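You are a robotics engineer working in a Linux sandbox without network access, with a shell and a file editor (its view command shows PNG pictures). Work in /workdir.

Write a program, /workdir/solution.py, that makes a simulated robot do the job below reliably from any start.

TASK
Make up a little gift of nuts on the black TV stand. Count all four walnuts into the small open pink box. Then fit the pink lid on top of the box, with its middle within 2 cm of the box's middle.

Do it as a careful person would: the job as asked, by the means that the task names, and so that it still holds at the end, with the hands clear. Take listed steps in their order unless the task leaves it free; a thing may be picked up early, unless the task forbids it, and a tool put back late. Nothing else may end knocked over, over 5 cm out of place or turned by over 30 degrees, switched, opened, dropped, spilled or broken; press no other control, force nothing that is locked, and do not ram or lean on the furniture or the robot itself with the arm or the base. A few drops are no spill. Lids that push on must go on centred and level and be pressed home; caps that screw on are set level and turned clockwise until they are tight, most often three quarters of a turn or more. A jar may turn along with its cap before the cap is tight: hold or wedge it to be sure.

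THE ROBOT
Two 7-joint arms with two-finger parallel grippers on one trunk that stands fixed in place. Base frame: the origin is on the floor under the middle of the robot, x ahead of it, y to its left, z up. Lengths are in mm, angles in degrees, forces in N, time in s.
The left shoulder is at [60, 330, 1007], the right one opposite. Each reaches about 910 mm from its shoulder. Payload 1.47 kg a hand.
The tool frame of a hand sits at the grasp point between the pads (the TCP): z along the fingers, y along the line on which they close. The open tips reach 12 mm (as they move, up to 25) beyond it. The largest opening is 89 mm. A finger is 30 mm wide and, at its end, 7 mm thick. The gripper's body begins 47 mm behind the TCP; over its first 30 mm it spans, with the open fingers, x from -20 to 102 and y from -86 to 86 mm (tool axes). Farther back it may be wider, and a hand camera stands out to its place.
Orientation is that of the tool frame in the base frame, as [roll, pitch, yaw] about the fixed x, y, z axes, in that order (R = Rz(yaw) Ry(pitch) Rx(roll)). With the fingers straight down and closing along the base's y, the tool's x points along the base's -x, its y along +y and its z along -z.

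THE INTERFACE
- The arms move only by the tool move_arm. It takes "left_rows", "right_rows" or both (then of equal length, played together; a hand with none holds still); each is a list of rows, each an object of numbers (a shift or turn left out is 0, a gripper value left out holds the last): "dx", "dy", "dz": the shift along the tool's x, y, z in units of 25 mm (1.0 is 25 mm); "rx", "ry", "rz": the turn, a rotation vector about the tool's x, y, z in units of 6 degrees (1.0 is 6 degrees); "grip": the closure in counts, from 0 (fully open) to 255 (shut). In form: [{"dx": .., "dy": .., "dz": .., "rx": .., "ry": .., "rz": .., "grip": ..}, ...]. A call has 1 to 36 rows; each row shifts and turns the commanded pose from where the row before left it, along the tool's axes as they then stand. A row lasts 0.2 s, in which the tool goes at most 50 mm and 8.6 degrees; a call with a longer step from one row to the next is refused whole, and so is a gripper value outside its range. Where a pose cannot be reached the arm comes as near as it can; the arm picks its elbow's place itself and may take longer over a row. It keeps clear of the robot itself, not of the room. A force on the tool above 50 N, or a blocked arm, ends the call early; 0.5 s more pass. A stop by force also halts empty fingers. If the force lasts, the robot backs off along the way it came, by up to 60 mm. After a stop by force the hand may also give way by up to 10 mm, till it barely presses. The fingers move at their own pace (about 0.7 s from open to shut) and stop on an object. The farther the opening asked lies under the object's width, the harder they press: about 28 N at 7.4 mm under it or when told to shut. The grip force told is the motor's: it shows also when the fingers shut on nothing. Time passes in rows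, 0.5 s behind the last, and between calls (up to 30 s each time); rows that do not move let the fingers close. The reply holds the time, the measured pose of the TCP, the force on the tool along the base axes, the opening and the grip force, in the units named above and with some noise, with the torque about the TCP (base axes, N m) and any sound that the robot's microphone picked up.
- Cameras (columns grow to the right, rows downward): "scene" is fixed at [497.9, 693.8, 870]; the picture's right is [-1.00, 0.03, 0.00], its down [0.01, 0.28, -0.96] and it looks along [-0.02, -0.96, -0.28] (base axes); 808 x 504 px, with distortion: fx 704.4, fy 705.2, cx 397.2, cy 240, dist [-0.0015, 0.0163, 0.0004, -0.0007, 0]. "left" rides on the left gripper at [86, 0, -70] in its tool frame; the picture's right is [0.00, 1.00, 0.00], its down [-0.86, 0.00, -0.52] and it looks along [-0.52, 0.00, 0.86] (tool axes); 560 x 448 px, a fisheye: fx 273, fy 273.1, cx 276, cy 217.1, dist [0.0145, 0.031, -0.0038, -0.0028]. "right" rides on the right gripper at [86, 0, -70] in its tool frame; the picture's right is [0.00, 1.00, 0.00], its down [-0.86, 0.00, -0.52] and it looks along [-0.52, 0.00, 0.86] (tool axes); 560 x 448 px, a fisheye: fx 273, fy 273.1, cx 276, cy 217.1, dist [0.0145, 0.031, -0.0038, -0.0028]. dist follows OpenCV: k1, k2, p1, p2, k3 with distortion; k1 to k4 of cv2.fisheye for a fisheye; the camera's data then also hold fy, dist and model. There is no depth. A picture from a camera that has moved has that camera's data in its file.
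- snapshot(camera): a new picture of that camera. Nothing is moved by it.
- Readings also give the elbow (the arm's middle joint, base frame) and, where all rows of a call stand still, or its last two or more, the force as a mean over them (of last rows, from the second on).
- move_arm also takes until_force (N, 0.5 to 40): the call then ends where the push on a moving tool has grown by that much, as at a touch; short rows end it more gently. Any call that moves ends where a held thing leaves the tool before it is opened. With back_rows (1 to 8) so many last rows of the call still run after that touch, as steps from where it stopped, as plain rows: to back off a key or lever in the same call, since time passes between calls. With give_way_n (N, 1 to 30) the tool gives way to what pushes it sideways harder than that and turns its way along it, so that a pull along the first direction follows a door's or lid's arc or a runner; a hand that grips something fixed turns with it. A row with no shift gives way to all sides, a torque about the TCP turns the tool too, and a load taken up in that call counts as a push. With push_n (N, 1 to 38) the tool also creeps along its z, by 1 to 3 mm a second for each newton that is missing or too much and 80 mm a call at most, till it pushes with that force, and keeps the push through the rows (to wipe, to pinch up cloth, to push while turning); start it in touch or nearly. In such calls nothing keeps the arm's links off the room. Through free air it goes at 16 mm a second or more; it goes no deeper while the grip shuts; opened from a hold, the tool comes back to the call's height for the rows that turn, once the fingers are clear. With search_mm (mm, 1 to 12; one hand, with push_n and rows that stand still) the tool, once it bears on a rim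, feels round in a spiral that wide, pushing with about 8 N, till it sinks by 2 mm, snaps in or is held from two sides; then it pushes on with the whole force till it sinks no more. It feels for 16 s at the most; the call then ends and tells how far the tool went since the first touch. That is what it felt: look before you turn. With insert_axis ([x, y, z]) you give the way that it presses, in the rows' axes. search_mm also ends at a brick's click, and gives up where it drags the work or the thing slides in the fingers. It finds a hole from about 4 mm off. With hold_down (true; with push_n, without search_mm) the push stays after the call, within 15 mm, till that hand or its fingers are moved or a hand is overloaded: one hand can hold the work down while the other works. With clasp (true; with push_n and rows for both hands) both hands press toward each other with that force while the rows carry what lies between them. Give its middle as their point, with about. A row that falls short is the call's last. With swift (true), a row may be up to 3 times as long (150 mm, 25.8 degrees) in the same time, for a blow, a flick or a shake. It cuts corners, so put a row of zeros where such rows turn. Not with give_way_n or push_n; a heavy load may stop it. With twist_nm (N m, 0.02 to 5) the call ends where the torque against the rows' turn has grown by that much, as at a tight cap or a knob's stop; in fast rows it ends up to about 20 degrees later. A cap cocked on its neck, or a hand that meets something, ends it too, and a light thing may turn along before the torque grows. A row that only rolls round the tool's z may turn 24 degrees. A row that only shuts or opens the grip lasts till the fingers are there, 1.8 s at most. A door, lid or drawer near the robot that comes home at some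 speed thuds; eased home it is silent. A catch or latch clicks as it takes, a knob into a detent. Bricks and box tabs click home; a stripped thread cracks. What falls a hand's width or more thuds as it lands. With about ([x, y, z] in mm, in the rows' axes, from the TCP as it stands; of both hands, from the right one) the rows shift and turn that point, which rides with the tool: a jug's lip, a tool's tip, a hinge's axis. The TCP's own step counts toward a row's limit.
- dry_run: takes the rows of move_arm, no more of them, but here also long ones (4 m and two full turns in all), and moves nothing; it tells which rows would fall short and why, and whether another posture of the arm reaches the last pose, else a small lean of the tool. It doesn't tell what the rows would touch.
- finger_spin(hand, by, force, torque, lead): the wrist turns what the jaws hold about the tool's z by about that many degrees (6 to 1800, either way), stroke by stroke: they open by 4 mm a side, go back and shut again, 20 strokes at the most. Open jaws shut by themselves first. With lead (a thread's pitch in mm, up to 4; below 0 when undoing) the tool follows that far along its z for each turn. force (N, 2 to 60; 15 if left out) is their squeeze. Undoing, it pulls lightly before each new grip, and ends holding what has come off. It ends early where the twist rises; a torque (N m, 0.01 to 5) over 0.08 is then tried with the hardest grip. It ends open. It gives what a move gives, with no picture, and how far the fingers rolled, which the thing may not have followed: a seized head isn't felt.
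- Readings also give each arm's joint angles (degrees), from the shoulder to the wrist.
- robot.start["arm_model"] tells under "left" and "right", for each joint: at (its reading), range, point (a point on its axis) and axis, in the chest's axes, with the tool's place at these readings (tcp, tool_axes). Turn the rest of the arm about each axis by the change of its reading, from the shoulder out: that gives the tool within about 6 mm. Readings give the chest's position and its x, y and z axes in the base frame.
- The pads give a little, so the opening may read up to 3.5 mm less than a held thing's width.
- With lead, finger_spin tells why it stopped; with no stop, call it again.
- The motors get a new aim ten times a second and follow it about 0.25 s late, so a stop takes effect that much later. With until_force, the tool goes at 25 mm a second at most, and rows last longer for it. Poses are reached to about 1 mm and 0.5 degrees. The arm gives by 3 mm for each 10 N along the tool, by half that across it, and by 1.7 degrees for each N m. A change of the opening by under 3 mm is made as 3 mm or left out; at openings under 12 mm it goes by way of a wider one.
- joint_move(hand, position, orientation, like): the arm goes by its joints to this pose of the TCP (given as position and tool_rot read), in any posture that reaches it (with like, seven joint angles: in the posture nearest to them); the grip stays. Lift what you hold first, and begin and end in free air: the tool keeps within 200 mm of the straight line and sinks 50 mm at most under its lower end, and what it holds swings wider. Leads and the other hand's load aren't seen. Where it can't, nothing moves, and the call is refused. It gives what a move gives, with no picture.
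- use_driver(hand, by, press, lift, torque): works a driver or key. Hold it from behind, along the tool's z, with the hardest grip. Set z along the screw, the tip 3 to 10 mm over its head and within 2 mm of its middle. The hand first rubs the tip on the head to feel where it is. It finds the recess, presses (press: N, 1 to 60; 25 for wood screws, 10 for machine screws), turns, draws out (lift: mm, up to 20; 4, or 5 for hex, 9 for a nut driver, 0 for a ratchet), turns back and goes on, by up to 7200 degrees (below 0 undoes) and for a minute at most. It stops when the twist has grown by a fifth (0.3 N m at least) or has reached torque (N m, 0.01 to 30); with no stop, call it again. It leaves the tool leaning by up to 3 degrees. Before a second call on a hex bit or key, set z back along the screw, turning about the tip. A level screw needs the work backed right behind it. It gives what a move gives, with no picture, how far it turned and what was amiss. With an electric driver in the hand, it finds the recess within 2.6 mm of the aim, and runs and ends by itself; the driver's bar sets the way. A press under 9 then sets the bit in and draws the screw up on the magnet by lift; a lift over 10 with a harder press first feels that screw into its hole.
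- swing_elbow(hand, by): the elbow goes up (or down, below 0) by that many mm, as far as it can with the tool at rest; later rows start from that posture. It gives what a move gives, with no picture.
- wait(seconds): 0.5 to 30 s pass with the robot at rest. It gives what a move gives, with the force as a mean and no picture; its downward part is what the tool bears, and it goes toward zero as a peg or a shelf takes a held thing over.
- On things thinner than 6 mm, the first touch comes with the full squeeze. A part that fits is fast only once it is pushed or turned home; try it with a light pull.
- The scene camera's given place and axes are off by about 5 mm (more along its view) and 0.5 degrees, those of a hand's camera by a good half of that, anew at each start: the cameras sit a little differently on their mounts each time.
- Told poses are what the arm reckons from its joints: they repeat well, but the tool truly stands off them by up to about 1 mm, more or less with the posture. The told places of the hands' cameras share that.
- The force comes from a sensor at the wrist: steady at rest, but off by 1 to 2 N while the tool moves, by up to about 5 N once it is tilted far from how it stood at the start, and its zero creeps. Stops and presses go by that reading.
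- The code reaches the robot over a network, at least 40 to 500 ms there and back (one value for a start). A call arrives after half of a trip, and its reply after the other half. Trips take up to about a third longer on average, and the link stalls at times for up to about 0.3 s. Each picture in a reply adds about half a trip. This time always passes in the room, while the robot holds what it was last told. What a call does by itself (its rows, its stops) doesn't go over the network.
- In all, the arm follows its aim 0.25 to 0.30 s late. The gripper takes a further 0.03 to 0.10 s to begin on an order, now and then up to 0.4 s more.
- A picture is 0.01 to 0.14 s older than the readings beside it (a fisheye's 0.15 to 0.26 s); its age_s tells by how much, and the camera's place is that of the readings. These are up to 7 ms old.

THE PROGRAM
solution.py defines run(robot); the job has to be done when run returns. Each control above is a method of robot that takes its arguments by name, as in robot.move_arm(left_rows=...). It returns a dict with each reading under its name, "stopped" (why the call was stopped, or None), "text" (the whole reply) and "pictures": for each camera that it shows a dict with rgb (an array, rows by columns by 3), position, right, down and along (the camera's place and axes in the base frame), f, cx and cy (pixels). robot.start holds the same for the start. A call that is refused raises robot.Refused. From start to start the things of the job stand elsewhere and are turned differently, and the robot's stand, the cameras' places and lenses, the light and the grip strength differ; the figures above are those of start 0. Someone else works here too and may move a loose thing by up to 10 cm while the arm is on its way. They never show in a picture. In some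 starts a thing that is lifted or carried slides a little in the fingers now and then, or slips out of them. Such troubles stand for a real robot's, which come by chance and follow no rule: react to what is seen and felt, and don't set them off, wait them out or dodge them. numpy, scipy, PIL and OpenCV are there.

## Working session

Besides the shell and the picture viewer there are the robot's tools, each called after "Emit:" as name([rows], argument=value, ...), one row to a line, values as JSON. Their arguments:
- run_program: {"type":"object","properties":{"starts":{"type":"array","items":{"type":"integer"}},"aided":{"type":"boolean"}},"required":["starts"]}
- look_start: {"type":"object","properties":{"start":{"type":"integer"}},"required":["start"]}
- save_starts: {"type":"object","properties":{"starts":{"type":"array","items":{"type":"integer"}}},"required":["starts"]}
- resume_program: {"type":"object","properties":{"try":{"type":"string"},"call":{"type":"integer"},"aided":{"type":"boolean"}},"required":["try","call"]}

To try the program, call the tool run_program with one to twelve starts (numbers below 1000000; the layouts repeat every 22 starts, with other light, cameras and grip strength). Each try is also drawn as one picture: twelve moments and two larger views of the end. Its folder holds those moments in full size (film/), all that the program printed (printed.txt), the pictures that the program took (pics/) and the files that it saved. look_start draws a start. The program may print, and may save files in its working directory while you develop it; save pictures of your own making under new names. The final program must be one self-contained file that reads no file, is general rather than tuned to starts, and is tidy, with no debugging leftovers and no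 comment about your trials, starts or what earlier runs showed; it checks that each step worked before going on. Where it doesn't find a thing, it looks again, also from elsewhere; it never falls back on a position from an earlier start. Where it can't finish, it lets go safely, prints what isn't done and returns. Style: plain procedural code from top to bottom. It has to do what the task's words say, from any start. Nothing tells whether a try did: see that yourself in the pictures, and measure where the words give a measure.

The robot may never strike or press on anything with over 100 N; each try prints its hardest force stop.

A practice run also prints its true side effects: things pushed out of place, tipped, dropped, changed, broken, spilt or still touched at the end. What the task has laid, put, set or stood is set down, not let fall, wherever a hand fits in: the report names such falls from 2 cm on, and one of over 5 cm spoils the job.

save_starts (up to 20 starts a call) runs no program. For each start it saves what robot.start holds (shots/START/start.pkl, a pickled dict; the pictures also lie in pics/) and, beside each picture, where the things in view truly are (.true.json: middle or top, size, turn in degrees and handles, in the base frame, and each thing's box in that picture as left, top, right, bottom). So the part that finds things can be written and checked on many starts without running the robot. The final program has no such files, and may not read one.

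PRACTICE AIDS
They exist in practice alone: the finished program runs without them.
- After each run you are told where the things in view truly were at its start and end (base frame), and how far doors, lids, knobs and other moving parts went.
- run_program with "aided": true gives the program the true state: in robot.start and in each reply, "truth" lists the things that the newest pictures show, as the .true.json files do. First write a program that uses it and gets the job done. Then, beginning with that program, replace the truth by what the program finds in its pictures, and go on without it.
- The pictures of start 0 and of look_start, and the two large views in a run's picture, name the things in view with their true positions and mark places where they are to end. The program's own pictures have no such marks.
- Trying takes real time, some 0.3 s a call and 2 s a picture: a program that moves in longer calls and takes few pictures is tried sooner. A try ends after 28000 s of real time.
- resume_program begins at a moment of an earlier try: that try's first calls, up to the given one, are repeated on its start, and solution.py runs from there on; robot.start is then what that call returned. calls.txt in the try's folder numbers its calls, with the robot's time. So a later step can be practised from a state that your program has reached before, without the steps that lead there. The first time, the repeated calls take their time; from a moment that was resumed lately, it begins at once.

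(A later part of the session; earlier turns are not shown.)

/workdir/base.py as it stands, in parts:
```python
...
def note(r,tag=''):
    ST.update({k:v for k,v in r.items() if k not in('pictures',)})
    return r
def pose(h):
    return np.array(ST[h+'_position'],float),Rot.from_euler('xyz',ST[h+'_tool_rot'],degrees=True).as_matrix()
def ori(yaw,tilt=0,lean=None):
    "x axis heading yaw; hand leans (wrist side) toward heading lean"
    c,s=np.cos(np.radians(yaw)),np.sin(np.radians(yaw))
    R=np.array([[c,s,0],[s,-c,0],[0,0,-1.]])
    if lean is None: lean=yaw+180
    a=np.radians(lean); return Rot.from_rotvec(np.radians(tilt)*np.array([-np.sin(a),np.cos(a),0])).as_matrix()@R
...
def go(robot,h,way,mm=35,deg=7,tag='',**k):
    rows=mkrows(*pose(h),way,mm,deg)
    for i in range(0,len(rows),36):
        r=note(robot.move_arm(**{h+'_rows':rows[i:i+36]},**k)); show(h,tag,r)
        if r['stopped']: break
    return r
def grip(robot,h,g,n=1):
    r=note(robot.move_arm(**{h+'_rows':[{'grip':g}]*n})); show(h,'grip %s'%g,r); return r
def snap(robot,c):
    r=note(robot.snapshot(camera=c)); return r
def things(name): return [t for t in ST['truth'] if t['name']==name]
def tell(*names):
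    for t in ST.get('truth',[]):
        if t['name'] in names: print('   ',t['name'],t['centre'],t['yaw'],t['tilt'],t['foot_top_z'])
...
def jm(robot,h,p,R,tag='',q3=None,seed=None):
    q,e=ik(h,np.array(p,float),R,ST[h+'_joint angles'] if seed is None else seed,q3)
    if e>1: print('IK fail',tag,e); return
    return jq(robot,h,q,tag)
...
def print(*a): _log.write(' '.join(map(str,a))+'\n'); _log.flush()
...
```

```bash
cd /workdir; cp runs/007_start11/film.png m2.png; cat > e6.py <<'E'
def run(robot):
    note(robot.start)
    h='left'
    jm(robot,h,(400,200,720),ori(180),'a',q3=-20)
    jm(robot,h,(400,200,720),ori(277),'a',q3=-20)
    jm(robot,h,(523,127,620),ori(-73),'a',q3=-28)
    grip(robot,h,145)
    for w,ox,oy,tilt in [(0,0,0,0),(0,0,4,0),(0,0,8,0),(0,0,11,0),(0,12,0,0),(0,16,0,0),(20,0,0,0),(40,0,0,0),(90,0,0,0),(0,8,0,15),(0,15,0,25),(0,15,0,35)]:
        snap(robot,'left');bx=things('bead box')[0]; yaw=bx['yaw']+90+w; R0=ori(yaw); R=ori(yaw,tilt)
        c=np.array([*bx['centre'][:2],0])+R0[:,0]*ox+R0[:,1]*oy
        print('TEST',w,ox,oy,tilt,bx['centre'],bx['yaw'])
        e=c+[0,0,480]-R[:,2]*25
        d=R[:,2] if tilt==0 else (R[:,2]*.5+[0,0,-.5])
        go(robot,h,[(e-d*75,R)],tag='   over')
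        r=go(robot,h,[(e+d*10,R)],mm=2.5,tag='   in',until_force=2.5);p,R=pose(h);print('   tip z',(p+R[:,2]*24.5)[2].round(1))
        if (w,ox,oy,tilt)in[(0,0,0,0),(0,15,0,25)]: snap(robot,'scene');snap(robot,'left')
        go(robot,h,[(e-d*75,R)],mm=15,tag='   out')
    grip(robot,h,110)
    jm(robot,h,(513,-27,600),ori(53),'a',q3=-28)
    for c,w,deep,off in [((513,-27),53,4,12),((580,-14),45,1,-12)]:
        grip(robot,h,110)
        go(robot,h,[((*c,600),ori(w))],tag='above');snap(robot,'left')
        go(robot,h,[((*c,512-deep),ori(w))],mm=15,tag='down',until_force=5);snap(robot,'left')
        grip(robot,h,255);snap(robot,'left')
        go(robot,h,[((*c,600),ori(w))],tag='up');snap(robot,'left');tell('walnut');bx=things('bead box')[0];yaw=bx['yaw']+90
        b=np.array([*bx['centre'][:2],0])+ori(yaw)[:,0]*off
        go(robot,h,[(b+[0,0,600],ori(yaw))],tag='over');snap(robot,'left')
        go(robot,h,[(b+[0,0,565],ori(yaw))],tag='over')
        r=go(robot,h,[(b+[0,0,495],ori(yaw))],mm=2,tag='in',until_force=2.5);snap(robot,'left');snap(robot,'scene');tell('walnut','bead box')
        p,R=pose(h)
        go(robot,h,[(p+[0,0,4],R)],tag='ease')
        r=grip(robot,h,int((89.4-r['left_finger_gap']-4)/.3535));print(r['text'][-200:]);snap(robot,'left');tell('walnut','bead box')
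        go(robot,h,[(b+[0,0,600],ori(yaw))],mm=15,tag='out');snap(robot,'left');tell('walnut','bead box')
E
cat base.py e6.py > solution.py
```

```text
(no output)
```

View /workdir/runs/007_start11/film.png

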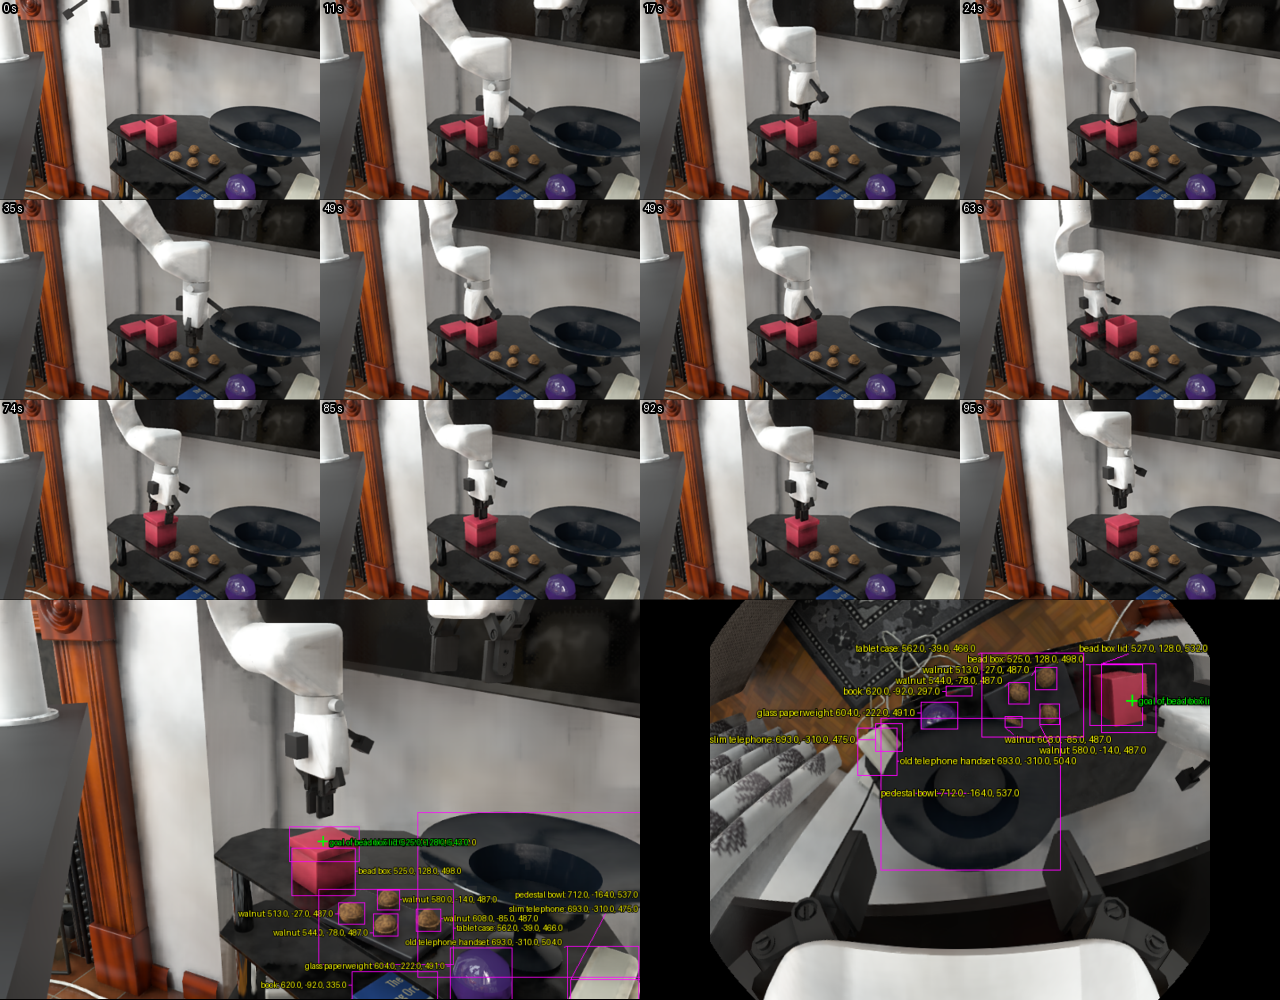

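```bash
cd /workdir && ls && cat base.py && cat e6.py
```

```text
base.py
dump.py
e1.py
e2.py
e3.py
e4.py
e5.py
e6.py
fake.py
grid.py
kin.py
lib.py
m1.png
m2.png
m3.png
mont.py
pics
runs
shots
solution.py
spheres.py
start0
t1.py
t2.py
t3.py
t4.py
t5.py
t6.py
t7.py
import numpy as np, pickle
from scipy.spatial.transform import Rotation as Rot
ST={}
def note(r,tag=''):
    ST.update({k:v for k,v in r.items() if k not in('pictures',)})
    return r
def pose(h):
    return np.array(ST[h+'_position'],float),Rot.from_euler('xyz',ST[h+'_tool_rot'],degrees=True).as_matrix()
def ori(yaw,tilt=0,lean=None):
    "x axis heading yaw; hand leans (wrist side) toward heading lean"
    c,s=np.cos(np.radians(yaw)),np.sin(np.radians(yaw))
    R=np.array([[c,s,0],[s,-c,0],[0,0,-1.]])
    if lean is None: lean=yaw+180
    a=np.radians(lean); return Rot.from_rotvec(np.radians(tilt)*np.array([-np.sin(a),np.cos(a),0])).as_matrix()@R
def mkrows(p,R,way,mm,deg):
    rows=[]
    for q,Q in way:
        q=np.array(q,float);w=Rot.from_matrix(R.T@Q).as_rotvec()
        n=int(max(1,np.ceil(np.linalg.norm(q-p)/mm),np.ceil(np.degrees(np.linalg.norm(w))/deg)))
        d=(q-p)/n; S=Rot.from_rotvec(w/n).as_matrix()
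        for i in range(n):
            t=R.T@d/25; r=np.degrees(w/n)/6
            rows.append(dict(zip(['dx','dy','dz','rx','ry','rz'],map(float,[*t,*r])))); R=R@S
        p=q
    return rows
def show(h,tag,r):
    print(tag,'t',r['time_s'],r[h+'_position'],r[h+'_tool_rot'],'F',r[h+'_wrist_force'],'T',r[h+'_torque'],'gap',r[h+'_finger_gap'],r[h+'_finger_force'],'q',r[h+'_joint angles'],r['stopped'],list(r.get('pictures',{})))
def go(robot,h,way,mm=35,deg=7,tag='',**k):
    rows=mkrows(*pose(h),way,mm,deg)
    for i in range(0,len(rows),36):
        r=note(robot.move_arm(**{h+'_rows':rows[i:i+36]},**k)); show(h,tag,r)
        if r['stopped']: break
    return r
def grip(robot,h,g,n=1):
    r=note(robot.move_arm(**{h+'_rows':[{'grip':g}]*n})); show(h,'grip %s'%g,r); return r
def snap(robot,c):
    r=note(robot.snapshot(camera=c)); return r
def things(name): return [t for t in ST['truth'] if t['name']==name]
def tell(*names):
    for t in ST.get('truth',[]):
        if t['name'] in names: print('   ',t['name'],t['centre'],t['yaw'],t['tilt'],t['foot_top_z'])
def rotm(a,t):
    a=np.asarray(a)/np.linalg.norm(a); K=np.array([[0,-a[2],a[1]],[a[2],0,-a[0]],[-a[1],a[0],0]]); return np.eye(3)+np.sin(t)*K+(1-np.cos(t))*K@K
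def fk(m,q):
    R=np.eye(3);t=np.array([0,0,1007.]);P=[];A=[]
    for i in range(7):
        p=np.array(m['point'][i]);a=np.array(m['axis'][i]); P.append(R@p+t);A.append(R@a)
        Ri=rotm(a,np.radians(q[i]-m['at'][i])); t=t+R@(p-Ri@p); R=R@Ri
    return R@np.array(m['tcp'])+t,R@np.array(m['tool_axes']).T,np.array(P),np.array(A)
def ik(h,pt,Rt,q,q3=None):
    m=ST['arm_model'][h]; q=np.array(q,float)
    for i in range(300):
        p,R,P,A=fk(m,q); J=np.vstack([np.cross(A,p-P).T/200,A.T]); e=np.r_[(pt-p)/200,Rot.from_matrix(Rt@R.T).as_rotvec()]
        if q3 is not None: J=np.vstack([J,np.eye(7)[2]]); e=np.r_[e,np.radians(q3-q[2])]
        d=np.degrees(J.T@np.linalg.solve(J@J.T+1e-4*np.eye(len(e)),e)); q+=d*min(1,5/(1e-9+abs(d).max()))
    return q,np.linalg.norm(e)*200
def jq(robot,h,q,tag=''):
    p,R,_,_=fk(ST['arm_model'][h],q)
    try:
        r=note(robot.joint_move(hand=h,position=p.tolist(),orientation=Rot.from_matrix(R).as_euler('xyz',degrees=True).tolist(),like=list(map(float,q))))
    except robot.Refused as e:
        print(tag,'REFUSED',e); return None
    print('   want',np.round(q,1).tolist()); show(h,tag,r); return r
def jm(robot,h,p,R,tag='',q3=None,seed=None):
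    q,e=ik(h,np.array(p,float),R,ST[h+'_joint angles'] if seed is None else seed,q3)
    if e>1: print('IK fail',tag,e); return
    return jq(robot,h,q,tag)
def aim(cam,at,upish=(0,0,1)):
    al=np.array(at,float)-cam; al/=np.linalg.norm(al); rt=np.cross(al,upish); rt/=np.linalg.norm(rt); dn=np.cross(al,rt)
    C=np.array([[0,1,0],[-.855,0,-.518],[-.518,0,.855]]); R=np.array([rt,dn,al]).T@C
    u,_,v=np.linalg.svd(R);R=u@v
    return np.array(cam)-R@[86,0,-70],R
_log=open('log.txt','w')
def print(*a): _log.write(' '.join(map(str,a))+'\n'); _log.flush()
def show(h,tag,r):
    print(tag,r[h+'_position'],r[h+'_tool_rot'],'F',r[h+'_wrist_force'],'gap',r[h+'_finger_gap'],r[h+'_finger_force'],(r['stopped'] or '')[:60])
def run(robot):
    note(robot.start)
    h='left'
    jm(robot,h,(400,200,720),ori(180),'a',q3=-20)
    jm(robot,h,(400,200,720),ori(277),'a',q3=-20)
    jm(robot,h,(523,127,620),ori(-73),'a',q3=-28)
    grip(robot,h,145)
    for w,ox,oy,tilt in [(0,0,0,0),(0,0,4,0),(0,0,8,0),(0,0,11,0),(0,12,0,0),(0,16,0,0),(20,0,0,0),(40,0,0,0),(90,0,0,0),(0,8,0,15),(0,15,0,25),(0,15,0,35)]:
        snap(robot,'left');bx=things('bead box')[0]; yaw=bx['yaw']+90+w; R0=ori(yaw); R=ori(yaw,tilt)
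        c=np.array([*bx['centre'][:2],0])+R0[:,0]*ox+R0[:,1]*oy
        print('TEST',w,ox,oy,tilt,bx['centre'],bx['yaw'])
        e=c+[0,0,480]-R[:,2]*25
        d=R[:,2] if tilt==0 else (R[:,2]*.5+[0,0,-.5])
        go(robot,h,[(e-d*75,R)],tag='   over')
        r=go(robot,h,[(e+d*10,R)],mm=2.5,tag='   in',until_force=2.5);p,R=pose(h);print('   tip z',(p+R[:,2]*24.5)[2].round(1))
        if (w,ox,oy,tilt)in[(0,0,0,0),(0,15,0,25)]: snap(robot,'scene');snap(robot,'left')
        go(robot,h,[(e-d*75,R)],mm=15,tag='   out')
    grip(robot,h,110)
    jm(robot,h,(513,-27,600),ori(53),'a',q3=-28)
    for c,w,deep,off in [((513,-27),53,4,12),((580,-14),45,1,-12)]:
        grip(robot,h,110)
        go(robot,h,[((*c,600),ori(w))],tag='above');snap(robot,'left')
        go(robot,h,[((*c,512-deep),ori(w))],mm=15,tag='down',until_force=5);snap(robot,'left')
        grip(robot,h,255);snap(robot,'left')
        go(robot,h,[((*c,600),ori(w))],tag='up');snap(robot,'left');tell('walnut');bx=things('bead box')[0];yaw=bx['yaw']+90
        b=np.array([*bx['centre'][:2],0])+ori(yaw)[:,0]*off
        go(robot,h,[(b+[0,0,600],ori(yaw))],tag='over');snap(robot,'left')
        go(robot,h,[(b+[0,0,565],ori(yaw))],tag='over')
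        r=go(robot,h,[(b+[0,0,495],ori(yaw))],mm=2,tag='in',until_force=2.5);snap(robot,'left');snap(robot,'scene');tell('walnut','bead box')
        p,R=pose(h)
        go(robot,h,[(p+[0,0,4],R)],tag='ease')
        r=grip(robot,h,int((89.4-r['left_finger_gap']-4)/.3535));print(r['text'][-200:]);snap(robot,'left');tell('walnut','bead box')
        go(robot,h,[(b+[0,0,600],ori(yaw))],mm=15,tag='out');snap(robot,'left');tell('walnut','bead box')
```

```bash
cd /workdir && cat lib.py && cat kin.py && cat spheres.py && cat t7.py && cat grid.py && cat fake.py
```

```text
import pickle,json,numpy as np,cv2
from scipy.spatial.transform import Rotation as Rot
def load(s): return pickle.load(open(f'shots/{s}/start.pkl','rb'))
def truth(s):
    T={}
    for c in ['scene','left','right']:
        for t in json.load(open(f'shots/{s}/pics/000_{c}.true.json'))['things']:
            T[(t['name'],tuple(t['centre']))]=t
    out={}
    for k in sorted(T): out.setdefault(k[0],[]).append(T[k])
    return out
def axes(p):
    A=np.array([p['right'],p['down'],p['along']],float)
    u,_,v=np.linalg.svd(A); return u@v
def project(p,P):
    P=np.asarray(P,float); c=(P-np.asarray(p['position']))@axes(p).T
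    x,y,z=c[...,0],c[...,1],c[...,2]; k=p['dist']
    if p['model']=='fisheye':
        r=np.hypot(x,y)+1e-9; t=np.arctan2(r,z); t2=t*t
        s=t*(1+t2*(k[0]+t2*(k[1]+t2*(k[2]+t2*k[3]))))/r
        u,v=x*s,y*s
        u=np.where(t>1.45,1e4,u)
    else:
        z=np.maximum(z,1e-3);a,b=x/z,y/z; r2=a*a+b*b; s=1+r2*(k[0]+r2*(k[1]+r2*k[4]))
        u=a*s+2*k[2]*a*b+k[3]*(r2+2*a*a); v=b*s+k[2]*(r2+2*b*b)+2*k[3]*a*b
    return np.stack([p['cx']+p['f']*u,p['cy']+p['fy']*v],-1)
def rays(p,uv):
    uv=np.asarray(uv,float); a=(uv[...,0]-p['cx'])/p['f']; b=(uv[...,1]-p['cy'])/p['fy']; k=p['dist']
    if p['model']=='fisheye':
        rd=np.hypot(a,b)+1e-9; t=rd.copy()
        for _ in range(12):
            t2=t*t; t=rd/(1+t2*(k[0]+t2*(k[1]+t2*(k[2]+t2*k[3]))))
        d=np.stack([a/rd*np.sin(t),b/rd*np.sin(t),np.cos(t)],-1)
    else:
        x,y=a.copy(),b.copy()
        for _ in range(8):
            r2=x*x+y*y; s=1+r2*(k[0]+r2*(k[1]+r2*k[4]))
            x,y=(a-2*k[2]*x*y-k[3]*(r2+2*x*x))/s,(b-k[2]*(r2+2*y*y)-2*k[3]*x*y)/s
        d=np.stack([x,y,np.ones_like(x)],-1); d/=np.linalg.norm(d,axis=-1,keepdims=True)
    return d@axes(p)
def hit(p,uv,z):
    d=rays(p,uv); o=np.asarray(p['position']); return o+d*((z-o[2])/d[...,2])[...,None]
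def room(s):
    "base<-room transform (room = start 0 base)"
    b=truth(s%22)['pedestal bowl'][0]; R=Rot.from_euler('z',b['yaw']+114,degrees=True).as_matrix()
    t=np.array(b['centre'])-R@np.array([487,-420,537.]); return R,t
def inroom(s,p):
    R,t=room(s); q=dict(p); q['position']=R.T@(np.array(p['position'])-t)
    for k in ['right','down','along']: q[k]=R.T@np.array(p[k])
    return q
def ortho(p,z,x0,x1,y0,y1,mm=1.):
    xs=np.arange(x1,x0,-mm); ys=np.arange(y1,y0,-mm)
    X,Y=np.meshgrid(xs,ys,indexing='ij'); uv=project(p,np.stack([X,Y,np.full_like(X,z)],-1)).astype(np.float32)
    return cv2.remap(p['rgb'],uv[...,0],uv[...,1],cv2.INTER_LINEAR)
import glob as _g
from PIL import Image
def pic(run,name):
    f=_g.glob(f'runs/{run}_*/pics/{name}*.png')[0] if '/' not in name else name
    p=json.load(open(f[:-4]+'.json')); p['rgb']=np.array(Image.open(f).convert('RGB'))
    for k in('position','right','down','along','dist'): p[k]=np.array(p[k],float)
    return p
from lib import *
def rotm(a,t):
    a=np.asarray(a)/np.linalg.norm(a); K=np.array([[0,-a[2],a[1]],[a[2],0,-a[0]],[-a[1],a[0],0]]); return np.eye(3)+np.sin(t)*K+(1-np.cos(t))*K@K
def fk(m,q):
    R=np.eye(3);t=np.array([0,0,1007.]);P=[];A=[]
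    for i in range(7):
        p=np.array(m['point'][i]);a=np.array(m['axis'][i]); P.append(R@p+t);A.append(R@a)
        Ri=rotm(a,np.radians(q[i]-m['at'][i])); t=t+R@(p-Ri@p); R=R@Ri
    return R@np.array(m['tcp'])+t,R@np.array(m['tool_axes']).T,np.array(P),np.array(A)
if __name__=='__main__':
    for s in range(0,40):
        d=load(s)
        print(s,d['left_joint angles'],d['right_joint angles'])
    m=load(0)['arm_model']
    for h in m:
        p,R,P,A=fk(m[h],np.zeros(7)); print(h,p.round(1),R.round(2),P.round(1),A.round(2),sep='\n')
        for s in (1,5,8):
            d=load(s);p,R,P,A=fk(m[h],d[h+'_joint angles']);print(p,d[h+'_position'])
ARM=[(1,0,-85,0,48),(1,0,-85,120,48),(1,0,0,120,50),(1,0,0,190,48),
(2,0,0,293,52),(2,0,50,293,50),(2,0,100,293,48),(2,52,100,293,48),
(3,52,50,293,46),(3,15,100,325,48),(3,-25,100,365,48),(3,-25,50,365,48),(3,-25,0,365,48),(3,-25,0,425,45),(3,-25,0,485,46),
(4,-25,30,535,42),(4,-25,60,585,36),(4,-25,62,635,40),
(5,-25,0,635,42),(5,-101,0,635,47),(5,-101,0,690,42)]
HAND=[(0,0,-140,42),(0,0,-100,42),(96,0,-80,22),(-45,0,-110,22)]
from kin import *
import sys
def frames(m,q):
    R=np.eye(3);t=np.array([0,0,1007.]);F=[]
    for i in range(7):
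        p=np.array(m['point'][i]);a=np.array(m['axis'][i])
        Ri=rotm(a,np.radians(q[i]-m['at'][i])); t=t+R@(p-Ri@p); R=R@Ri; F.append((R,t))
    return F
exec(open('spheres.py').read())
def draw(p,m,q,k=2):
    im=cv2.resize(p['rgb'],None,fx=k,fy=k,interpolation=cv2.INTER_CUBIC)
    F=frames(m,q);F0=frames(m,np.zeros(7)); S=np.array(m['point'][0])+[0,0,1007]
    pts=[]
    for l,x,y,z,r in ARM:
        R0,t0=F0[l];R,t=F[l]; pts.append((R@R0.T@(S+[x,y,z]-t0)+t,r,l))
    tp,tR,_,_=fk(m,q)
    for x,y,z,r in HAND: pts.append((tp+tR@[x,y,z],r,6))
    for c,r,l in pts:
        v=c-p['position']; D=np.linalg.norm(v); v/=D; a=np.cross(v,[0,0,1]);a/=np.linalg.norm(a);b=np.cross(v,a);th=np.linspace(0,6.283,40)[:,None]
        u=project(p,c+r/np.sqrt(1-(r/D)**2)*(a*np.cos(th)+b*np.sin(th)))
        cv2.polylines(im,[((u+.5)*k).astype(np.int32)],True,[(255,0,0),(0,160,0),(0,0,255),(255,0,255),(200,120,0),(0,160,160),(255,0,0)][l],1)
    return im
if __name__=='__main__':
    m=load(11)['arm_model']['left'];q=[51.8, 22.7, -19.0, 144.4, 28.3, 15.7, 23.7]
    ims=[draw(pic('004',n),m,q,2.5)[y:y+800,x:x+760] for n,x,y in(('039',0,0),('041',50,20),('046',50,260))]
    Image.fromarray(np.hstack(ims)).resize((1900,667)).save('m1.png')
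import sys,glob
from PIL import Image,ImageDraw
def grid(files,cols,out,scale=1.,gamma=.8):
    ims=[Image.open(f).convert('RGB').point(lambda v:255*(v/255)**gamma) for f in files]
    h=int(448*scale); ims=[i.resize((int(i.width*h/i.height),h),Image.LANCZOS) for i in ims]
    rows=[ims[i:i+cols] for i in range(0,len(ims),cols)]
    o=Image.new('RGB',(max(sum(i.width for i in r) for r in rows),h*len(rows))); k=0
    for j,r in enumerate(rows):
        x=0
        for i in r:
            o.paste(i,(x,j*h)); ImageDraw.Draw(o).text((x+3,j*h+3),files[k].split('/')[-1],fill=(0,255,0)); x+=i.width;k+=1
    o.save(out)
if __name__=='__main__':
    run,cols,scale=sys.argv[1],int(sys.argv[2]),float(sys.argv[3])
    d=glob.glob(f'runs/{run}_*')[0]
    grid([f for p in sys.argv[4:] for f in sorted(glob.glob(f'{d}/pics/{p}*.png'))],cols,'m1.png',scale)
import sys; from lib import load
exec(open('solution.py').read())
class Rb:
    Refused=KeyError
    def __init__(s,n): s.start=load(n); s.st=dict(s.start); s.st['truth']=[]
    def snapshot(s,**k): return s.st
    def joint_move(s,hand,position,orientation,like):
        s.st.update({hand+'_position':np.round(position,1),hand+'_tool_rot':np.round(orientation,1),hand+'_joint angles':np.round(like,1).tolist(),'text':''}); return s.st
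    def move_arm(s,**k):
        for h in('left','right'):
            if h+'_rows' in k:
                p,R=pose(h)
                for r in k[h+'_rows']:
                    p=p+R@[25*r.get(a,0) for a in('dx','dy','dz')]; R=R@Rot.from_rotvec([6*r.get(a,0) for a in('rx','ry','rz')],degrees=True).as_matrix()
                s.joint_move(h,p,Rot.from_matrix(R).as_euler('xyz',degrees=True),ik(h,p,R,ST[h+'_joint angles'])[0])
        return s.st
run(Rb(int(sys.argv[1])))
```

Emit:
run_program(starts=[11], aided=true)

```text
start 11: the program ran to its end; ended at 131 s after 98 calls; force stops 0; side effects: pressed on tv with the arm or base; picture: runs/008_start11/film.png
truly, at the start (base frame, mm): walnut middle [608.0, -85.0, 487.0], turned -135.0 degrees; bead box middle [523.0, 127.0, 498.0], turned -163.0 degrees; walnut middle [544.0, -78.0, 487.0], turned -135.0 degrees; walnut middle [580.0, -14.0, 487.0], turned -135.0 degrees; walnut middle [513.0, -27.0, 487.0], turned -37.0 degrees; bead box lid middle [460.0, 237.0, 468.0], turned -166.0 degrees; pedestal bowl middle [712.0, -164.0, 537.0], turned -69.0 degrees; glass paperweight middle [604.0, -222.0, 491.0], turned -69.0 degrees; old telephone handset middle [693.0, -310.0, 504.0], turned -57.0 degrees; tablet case middle [562.0, -39.0, 466.0], turned -61.0 degrees; slim telephone middle [693.0, -310.0, 475.0], turned -57.0 degrees
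truly, at the end (base frame, mm): walnut middle [608.0, -85.0, 487.0], turned -135.0 degrees; bead box middle [539.0, 90.0, 498.0], turned -163.0 degrees; walnut middle [545.0, -78.0, 487.0], turned -135.0 degrees; walnut middle [580.0, -14.0, 487.0], turned -135.0 degrees; walnut middle [544.0, 73.0, 479.0], turned -163.0 degrees; bead box lid middle [460.0, 237.0, 468.0], turned -166.0 degrees; tablet case middle [563.0, -40.0, 466.0], turned -61.0 degrees; pedestal bowl middle [712.0, -164.0, 537.0], turned -69.0 degrees; book middle [620.0, -92.0, 335.0], turned 23.0 degrees; glass paperweight middle [604.0, -222.0, 491.0], turned -69.0 degrees; book middle [620.0, -92.0, 297.0], turned 13.0 degrees; old telephone handset middle [693.0, -310.0, 504.0], turned -57.0 degrees; slim telephone middle [693.0, -310.0, 475.0], turned -57.0 degrees
```

```bash
cd /workdir && cat runs/008_start11/log.txt | cut -c1-200; ls runs/008_start11/pics | grep png | tr '\n' ' '
```

```text
   want [44.7, 15.8, -20.0, 149.8, 19.6, 16.1, -173.5]
a [400.4, 199.8, 720.2] [-179.9, 0.0, 179.9] F [0.1, 0.1, -0.1] gap 88.7 0.1 
   want [44.7, 15.8, -20.0, 149.8, 19.6, 16.1, -76.5]
a [399.9, 200.3, 720.1] [-179.9, 0.1, -82.8] F [0.0, -0.4, 0.1] gap 88.7 0.1 
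   want [54.2, 53.5, -28.0, 111.2, 51.7, 28.7, -84.3]
a [523.6, 127.1, 619.4] [179.8, 0.2, -73.2] F [0.5, 0.1, 0.0] gap 88.7 0.1 
grip 145 [522.6, 126.9, 619.4] [180.0, 0.1, -73.1] F [0.0, -0.2, 0.0] gap 38.1 0.1 
TEST 0 0 0 0 [523.0, 127.0, 498.0] -163.0
   over [523.6, 127.0, 581.3] [180.0, 0.0, -73.1] F [0.4, -0.2, 0.4] gap 38.1 0.0 
   in [523.1, 127.3, 493.0] [180.0, 0.1, -73.1] F [-0.1, 0.1, 0.1] gap 38.1 0.0 
   tip z 468.5
   out [523.5, 127.3, 580.5] [180.0, 0.0, -73.1] F [0.2, -0.2, 0.1] gap 38.1 0.0 
TEST 0 0 4 0 [578.0, 141.0, 498.0] -163.0
   over [558.3, 135.9, 579.6] [179.9, 0.0, -72.7] F [-0.1, -0.2, -0.1] gap 38.1 0.0 stopped in row 2 (left hand): the arm was blocked (hand on s
   in [558.3, 134.2, 570.2] [179.9, 0.1, -72.7] F [0.0, -0.2, 0.1] gap 38.1 0.0 stopped in row 6 (left hand): the arm was blocked; the comma
   tip z 545.7
   out [556.0, 134.2, 569.9] [179.4, 0.3, -73.0] F [0.4, -0.2, -0.1] gap 38.1 0.2 stopped in row 2 (left hand): the arm was blocked (hand on s
TEST 0 0 8 0 [578.0, 141.0, 498.0] -163.0
   over [552.6, 133.3, 569.0] [178.6, 0.5, -73.3] F [0.2, -0.2, 0.0] gap 38.1 0.2 stopped in row 1 (left hand): the arm was blocked (hand on s
   in [552.6, 131.9, 564.8] [178.5, 0.4, -73.7] F [0.1, -0.2, 0.0] gap 38.1 0.1 stopped in row 4 (left hand): the force on the tool changed 
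   tip z 540.3
   out [547.5, 132.2, 564.7] [177.4, 0.9, -74.2] F [0.4, -0.6, -0.4] gap 38.1 0.2 stopped in row 2 (left hand): the arm was blocked (hand on s
TEST 0 0 11 0 [578.0, 141.0, 498.0] -163.0
   over [550.7, 133.6, 568.7] [178.3, 0.7, -73.8] F [0.3, -0.1, 0.0] gap 38.1 0.0 stopped in row 1 (left hand): the arm was blocked; the comma
   in [540.3, 131.2, 566.0] [178.4, 0.6, -73.9] F [-0.1, -0.2, -0.2] gap 38.1 0.0 stopped in row 3 (left hand): the arm was blocked; the comma
   tip z 541.5
   out [549.0, 134.1, 572.0] [177.9, 0.9, -73.9] F [0.3, -0.1, 0.3] gap 38.1 0.1 stopped in row 3 (left hand): the arm was blocked (hand on s
TEST 0 12 0 0 [578.0, 141.0, 498.0] -163.0
   over [549.1, 133.2, 570.7] [177.9, 0.9, -73.7] F [0.4, 0.1, 0.1] gap 38.1 0.2 stopped in row 1 (left hand): the arm was blocked (hand on s
   in [549.4, 132.2, 568.6] [177.9, 0.9, -73.7] F [0.3, 0.0, 0.2] gap 38.1 0.2 stopped in row 3 (left hand): the arm was blocked (hand on s
   tip z 544.1
   out [547.6, 132.2, 567.4] [177.6, 1.2, -73.7] F [0.3, -0.3, 0.2] gap 38.1 0.0 stopped in row 3 (left hand): the arm was blocked (hand on s
TEST 0 16 0 0 [578.0, 141.0, 498.0] -163.0
   over [547.0, 131.4, 566.5] [177.4, 1.3, -73.4] F [0.0, 0.0, 0.2] gap 38.1 0.0 stopped in row 2 (left hand): the arm was blocked (hand on s
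   in [547.1, 130.2, 564.4] [177.4, 1.4, -73.4] F [0.3, 0.0, 0.2] gap 38.1 0.0 stopped in row 3 (left hand): the arm was blocked; the comma
   tip z 539.9
   out [545.7, 130.1, 563.4] [177.1, 1.7, -73.3] F [0.2, 0.0, 0.0] gap 38.1 0.1 stopped in row 2 (left hand): the arm was blocked (hand on s
TEST 20 0 0 0 [578.0, 141.0, 498.0] -163.0
   over [546.8, 124.4, 563.5] [177.1, 1.2, -62.3] F [0.3, -0.4, 0.1] gap 38.1 0.1 stopped in row 3 (left hand): the arm was blocked (hand on s
   in [547.8, 124.2, 555.3] [177.4, 1.2, -61.7] F [-0.1, 0.0, -0.1] gap 38.1 0.0 stopped in row 5 (left hand): the force on the tool changed 
   tip z 530.8
   out [531.0, 121.4, 555.7] [176.3, 1.7, -62.2] F [0.1, -0.1, 0.4] gap 38.1 0.0 stopped in row 3 (left hand): the arm was blocked (hand on s
TEST 40 0 0 0 [578.0, 141.0, 498.0] -163.0
   over [548.5, 128.2, 563.7] [178.2, 1.8, -40.8] F [-0.1, -0.2, -0.1] gap 38.1 0.0 stopped in row 5 (left hand): the arm was blocked (hand on s
   in [549.4, 126.3, 559.6] [178.1, 1.6, -40.5] F [0.0, 0.0, 0.6] gap 38.1 0.1 stopped in row 5 (left hand): the arm was blocked; the comma
   tip z 535.1
   out [545.7, 126.0, 559.1] [177.6, 2.2, -41.0] F [0.1, 0.1, 0.3] gap 38.1 0.0 stopped in row 3 (left hand): the arm was blocked (hand on s
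TEST 90 0 0 0 [578.0, 141.0, 498.0] -163.0
   over [546.8, 125.8, 560.3] [179.5, 3.0, -3.9] F [0.3, 0.6, 5.4] gap 38.1 0.1 stopped in row 8 (left hand): the arm was blocked (hand on s
   in [547.0, 125.2, 560.2] [179.4, 3.0, -3.7] F [0.2, -0.3, 0.3] gap 38.1 0.3 stopped in row 2 (left hand): the force on the tool changed 
   tip z 535.7
   out [543.9, 124.8, 560.5] [179.4, 3.7, -3.5] F [0.0, 0.6, 5.4] gap 38.1 0.1 stopped in row 3 (left hand): the arm was blocked (hand on s
TEST 0 8 0 15 [579.0, 140.0, 498.0] -162.0
   over [553.4, 127.1, 576.2] [179.2, -15.4, -73.1] F [0.0, 0.0, -0.1] gap 38.1 0.0 stopped in row 11 (left hand): the arm was blocked (hand on 
   in [577.0, 138.0, 498.1] [-180.0, -15.0, -72.1] F [-0.1, 0.0, -0.1] gap 38.1 0.0 stopped in row 35 (left hand): the force on the tool changed
   tip z 474.4
   out [568.2, 144.5, 546.7] [179.1, -14.6, -72.0] F [-0.2, 0.0, -0.2] gap 38.1 0.1 stopped in row 6 (left hand): the arm was blocked; the comma
TEST 0 15 0 25 [600.0, 145.0, 498.0] -162.0
   over [565.9, 140.4, 550.4] [177.7, -18.4, -72.3] F [-0.2, 0.1, -0.1] gap 38.1 0.2 stopped in row 2 (left hand): the arm was blocked (hand on s
   in [596.7, 137.8, 502.8] [179.6, -24.4, -72.1] F [0.0, -0.1, -0.2] gap 38.1 0.1 stopped in row 26 (left hand): the force on the tool changed
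   tip z 480.5
   out [594.6, 148.8, 548.8] [179.7, -24.4, -72.1] F [0.0, 0.2, -0.2] gap 38.1 0.2 stopped in row 5 (left hand): the arm was blocked; the comma
TEST 0 15 0 35 [619.0, 150.0, 498.0] -162.0
   over [595.5, 150.6, 552.2] [179.5, -27.0, -72.7] F [-0.2, 0.1, -0.1] gap 38.1 0.1 stopped in row 2 (left hand): the arm was blocked (forearm o
   in [600.0, 143.6, 550.8] [-179.9, -27.9, -73.8] F [-0.2, 0.1, -0.3] gap 38.1 0.0 stopped in row 5 (left hand): the arm was blocked (forearm o
   tip z 529.1
   out [592.9, 147.9, 551.9] [178.6, -27.9, -73.8] F [0.0, 0.2, -0.1] gap 38.1 0.1 stopped in row 3 (left hand): the arm was blocked; the comma
grip 110 [592.8, 147.9, 551.9] [178.5, -27.9, -73.8] F [-0.1, 0.2, -0.2] gap 50.7 0.2 
   want [63.7, 64.2, -28.0, 92.0, 46.1, 35.9, 63.5]
a [513.2, -27.5, 600.2] [-179.8, -0.1, 52.8] F [0.0, -0.2, 0.1] gap 50.7 0.1 
grip 110 [513.2, -27.3, 600.0] [-179.8, -0.1, 52.7] F [-0.2, -0.3, 0.1] gap 50.7 0.1 
above [513.4, -26.9, 600.3] [179.8, 0.1, 53.2] F [0.2, 0.0, 0.3] gap 50.7 0.1 
down [512.4, -26.7, 507.1] [179.9, 0.1, 53.2] F [0.3, 0.0, 0.3] gap 50.7 0.0 
grip 255 [512.5, -26.8, 507.4] [179.8, 0.1, 53.2] F [0.2, -0.1, 0.4] gap 36.0 28.4 
up [512.8, -27.0, 600.5] [-179.8, -0.2, 52.7] F [0.1, -0.2, 0.1] gap 36.0 27.7 
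    walnut [608.0, -85.0, 487.0] -135.0 0 [472.0, 502.0]
    walnut [544.0, -78.0, 487.0] -135.0 0 [472.0, 502.0]
    walnut [580.0, -14.0, 487.0] -135.0 0 [472.0, 502.0]
    walnut [512.0, -28.0, 580.0] -37.0 0 [565.0, 595.0]
over [541.2, 78.4, 599.5] [-180.0, 0.0, -72.5] F [0.0, -0.2, -0.3] gap 36.0 27.8 
over [542.2, 77.5, 566.3] [-179.9, -0.1, -73.1] F [0.5, -0.4, 0.2] gap 36.0 27.4 
in [542.1, 78.1, 513.8] [-180.0, 0.0, -73.0] F [0.1, 0.0, 0.4] gap 36.0 27.8 stopped in row 28 (left hand): the force on the tool changed
    walnut [608.0, -85.0, 487.0] -135.0 0 [472.0, 502.0]
    bead box [538.0, 90.0, 498.0] -163.0 0 [460.0, 536.0]
    walnut [544.0, -78.0, 487.0] -135.0 0 [472.0, 502.0]
    walnut [580.0, -14.0, 487.0] -135.0 0 [472.0, 502.0]
    walnut [542.0, 79.0, 493.0] -163.0 0 [478.0, 508.0]
ease [541.4, 78.2, 517.9] [-180.0, 0.0, -73.0] F [0.0, -0.2, -0.3] gap 36.0 28.2 
grip 139 [541.6, 78.2, 517.9] [-180.0, 0.0, -73.1] F [0.0, -0.1, 0.0] gap 40.8 0.1 
ut the tool's z of: [160.0, -260.0]
chest position: [0.1, 0.1, 1007.1]
chest axes: [[1.0, 0.0, 0.0], [0.0, 1.0, 0.0], [0.0, 0.0, 1.0]]
hardest press of base, trunk or arm so far: 65 N
stops so far: 28
    walnut [608.0, -85.0, 487.0] -135.0 0 [472.0, 502.0]
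    bead box [538.0, 90.0, 498.0] -163.0 0 [460.0, 536.0]
    walnut [544.0, -78.0, 487.0] -135.0 0 [472.0, 502.0]
    walnut [580.0, -14.0, 487.0] -135.0 0 [472.0, 502.0]
    walnut [541.0, 80.0, 479.0] -163.0 0 [464.0, 494.0]
out [541.1, 79.7, 599.6] [-180.0, 0.0, -73.1] F [0.1, 0.2, 0.2] gap 40.8 0.0 
    walnut [608.0, -85.0, 487.0] -135.0 0 [472.0, 502.0]
    bead box [538.0, 90.0, 498.0] -163.0 0 [460.0, 536.0]
    walnut [544.0, -78.0, 487.0] -135.0 0 [472.0, 502.0]
    walnut [580.0, -14.0, 487.0] -135.0 0 [472.0, 502.0]
    walnut [541.0, 80.0, 479.0] -163.0 0 [464.0, 494.0]
grip 110 [541.6, 79.6, 599.8] [-180.0, 0.0, -73.0] F [0.2, 0.0, 0.2] gap 50.7 0.0 
above [579.6, -14.0, 600.0] [179.8, 0.0, 44.9] F [-0.1, 0.0, -0.2] gap 50.3 0.0 
down [579.4, -15.2, 582.9] [179.6, 0.0, 44.7] F [0.2, 0.1, 0.2] gap 50.3 0.1 stopped in row 2 (left hand): the force on the tool changed 
grip 255 [579.3, -14.5, 583.3] [179.8, 0.0, 44.7] F [0.1, -0.2, 0.0] gap 0.0 22.2 
up [580.1, -13.3, 599.6] [-179.7, 0.2, 45.2] F [-0.1, -0.1, -0.1] gap 0.0 22.6 
    walnut [608.0, -85.0, 487.0] -135.0 0 [472.0, 502.0]
    walnut [544.0, -78.0, 487.0] -135.0 0 [472.0, 502.0]
    walnut [580.0, -14.0, 487.0] -135.0 0 [472.0, 502.0]
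    walnut [541.0, 80.0, 479.0] -163.0 0 [464.0, 494.0]
over [534.3, 100.5, 599.8] [-179.6, -0.2, -72.9] F [0.1, -0.4, 0.1] gap 0.0 22.4 
over [534.0, 102.0, 565.5] [-180.0, 0.1, -73.3] F [0.0, -0.2, 0.1] gap 0.0 22.6 
in [534.6, 101.6, 502.8] [179.9, 0.2, -72.7] F [-0.7, 0.4, 1.7] gap 0.0 22.3 stopped in row 34 (left hand): the force on the tool changed
    walnut [608.0, -85.0, 487.0] -135.0 0 [472.0, 502.0]
    bead box [539.0, 90.0, 498.0] -163.0 0 [460.0, 536.0]
    walnut [545.0, -78.0, 487.0] -135.0 0 [472.0, 502.0]
    walnut [580.0, -14.0, 487.0] -135.0 0 [472.0, 502.0]
    walnut [544.0, 73.0, 479.0] -163.0 0 [464.0, 494.0]
ease [534.5, 101.9, 507.2] [179.9, 0.2, -72.8] F [0.1, 0.1, 0.1] gap 0.0 22.7 
grip 241 [534.3, 102.0, 506.8] [179.9, 0.2, -72.8] F [0.0, -0.1, 0.2] gap 4.1 0.0 
ut the tool's z of: [170.0, -260.0]
chest position: [0.1, 0.1, 1007.1]
chest axes: [[1.0, 0.0, 0.0], [0.0, 1.0, 0.0], [0.0, 0.0, 1.0]]
hardest press of base, trunk or arm so far: 65 N
stops so far: 28
    walnut [608.0, -85.0, 487.0] -135.0 0 [472.0, 502.0]
    bead box [539.0, 90.0, 498.0] -163.0 0 [460.0, 536.0]
    walnut [545.0, -78.0, 487.0] -135.0 0 [472.0, 502.0]
    walnut [580.0, -14.0, 487.0] -135.0 0 [472.0, 502.0]
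    walnut [544.0, 73.0, 479.0] -163.0 0 [464.0, 494.0]
out [534.3, 102.1, 599.3] [179.9, 0.2, -72.7] F [-0.2, -0.3, -0.1] gap 4.1 0.1 
    walnut [608.0, -85.0, 487.0] -135.0 0 [472.0, 502.0]
    bead box [539.0, 90.0, 498.0] -163.0 0 [460.0, 536.0]
    walnut [545.0, -78.0, 487.0] -135.0 0 [472.0, 502.0]
    walnut [580.0, -14.0, 487.0] -135.0 0 [472.0, 502.0]
    walnut [544.0, 73.0, 479.0] -163.0 0 [464.0, 494.0]
000_left.png 000_right.png 000_scene.png 006_left.png 010_scene.png 011_left.png 013_left.png 018_left.png 022_left.png 027_left.png 031_left.png 036_left.png 041_left.png 045_left.png 050_left.png 056_left.png 060_scene.png 061_left.png 063_left.png 073_left.png 076_left.png 078_left.png 080_left.png 083_left.png 087_left.png 088_scene.png 091_left.png 093_left.png 097_left.png 099_left.png 101_left.png 103_left.png 106_left.png 110_left.png 111_scene.png 114_left.png 116_left.png 
```

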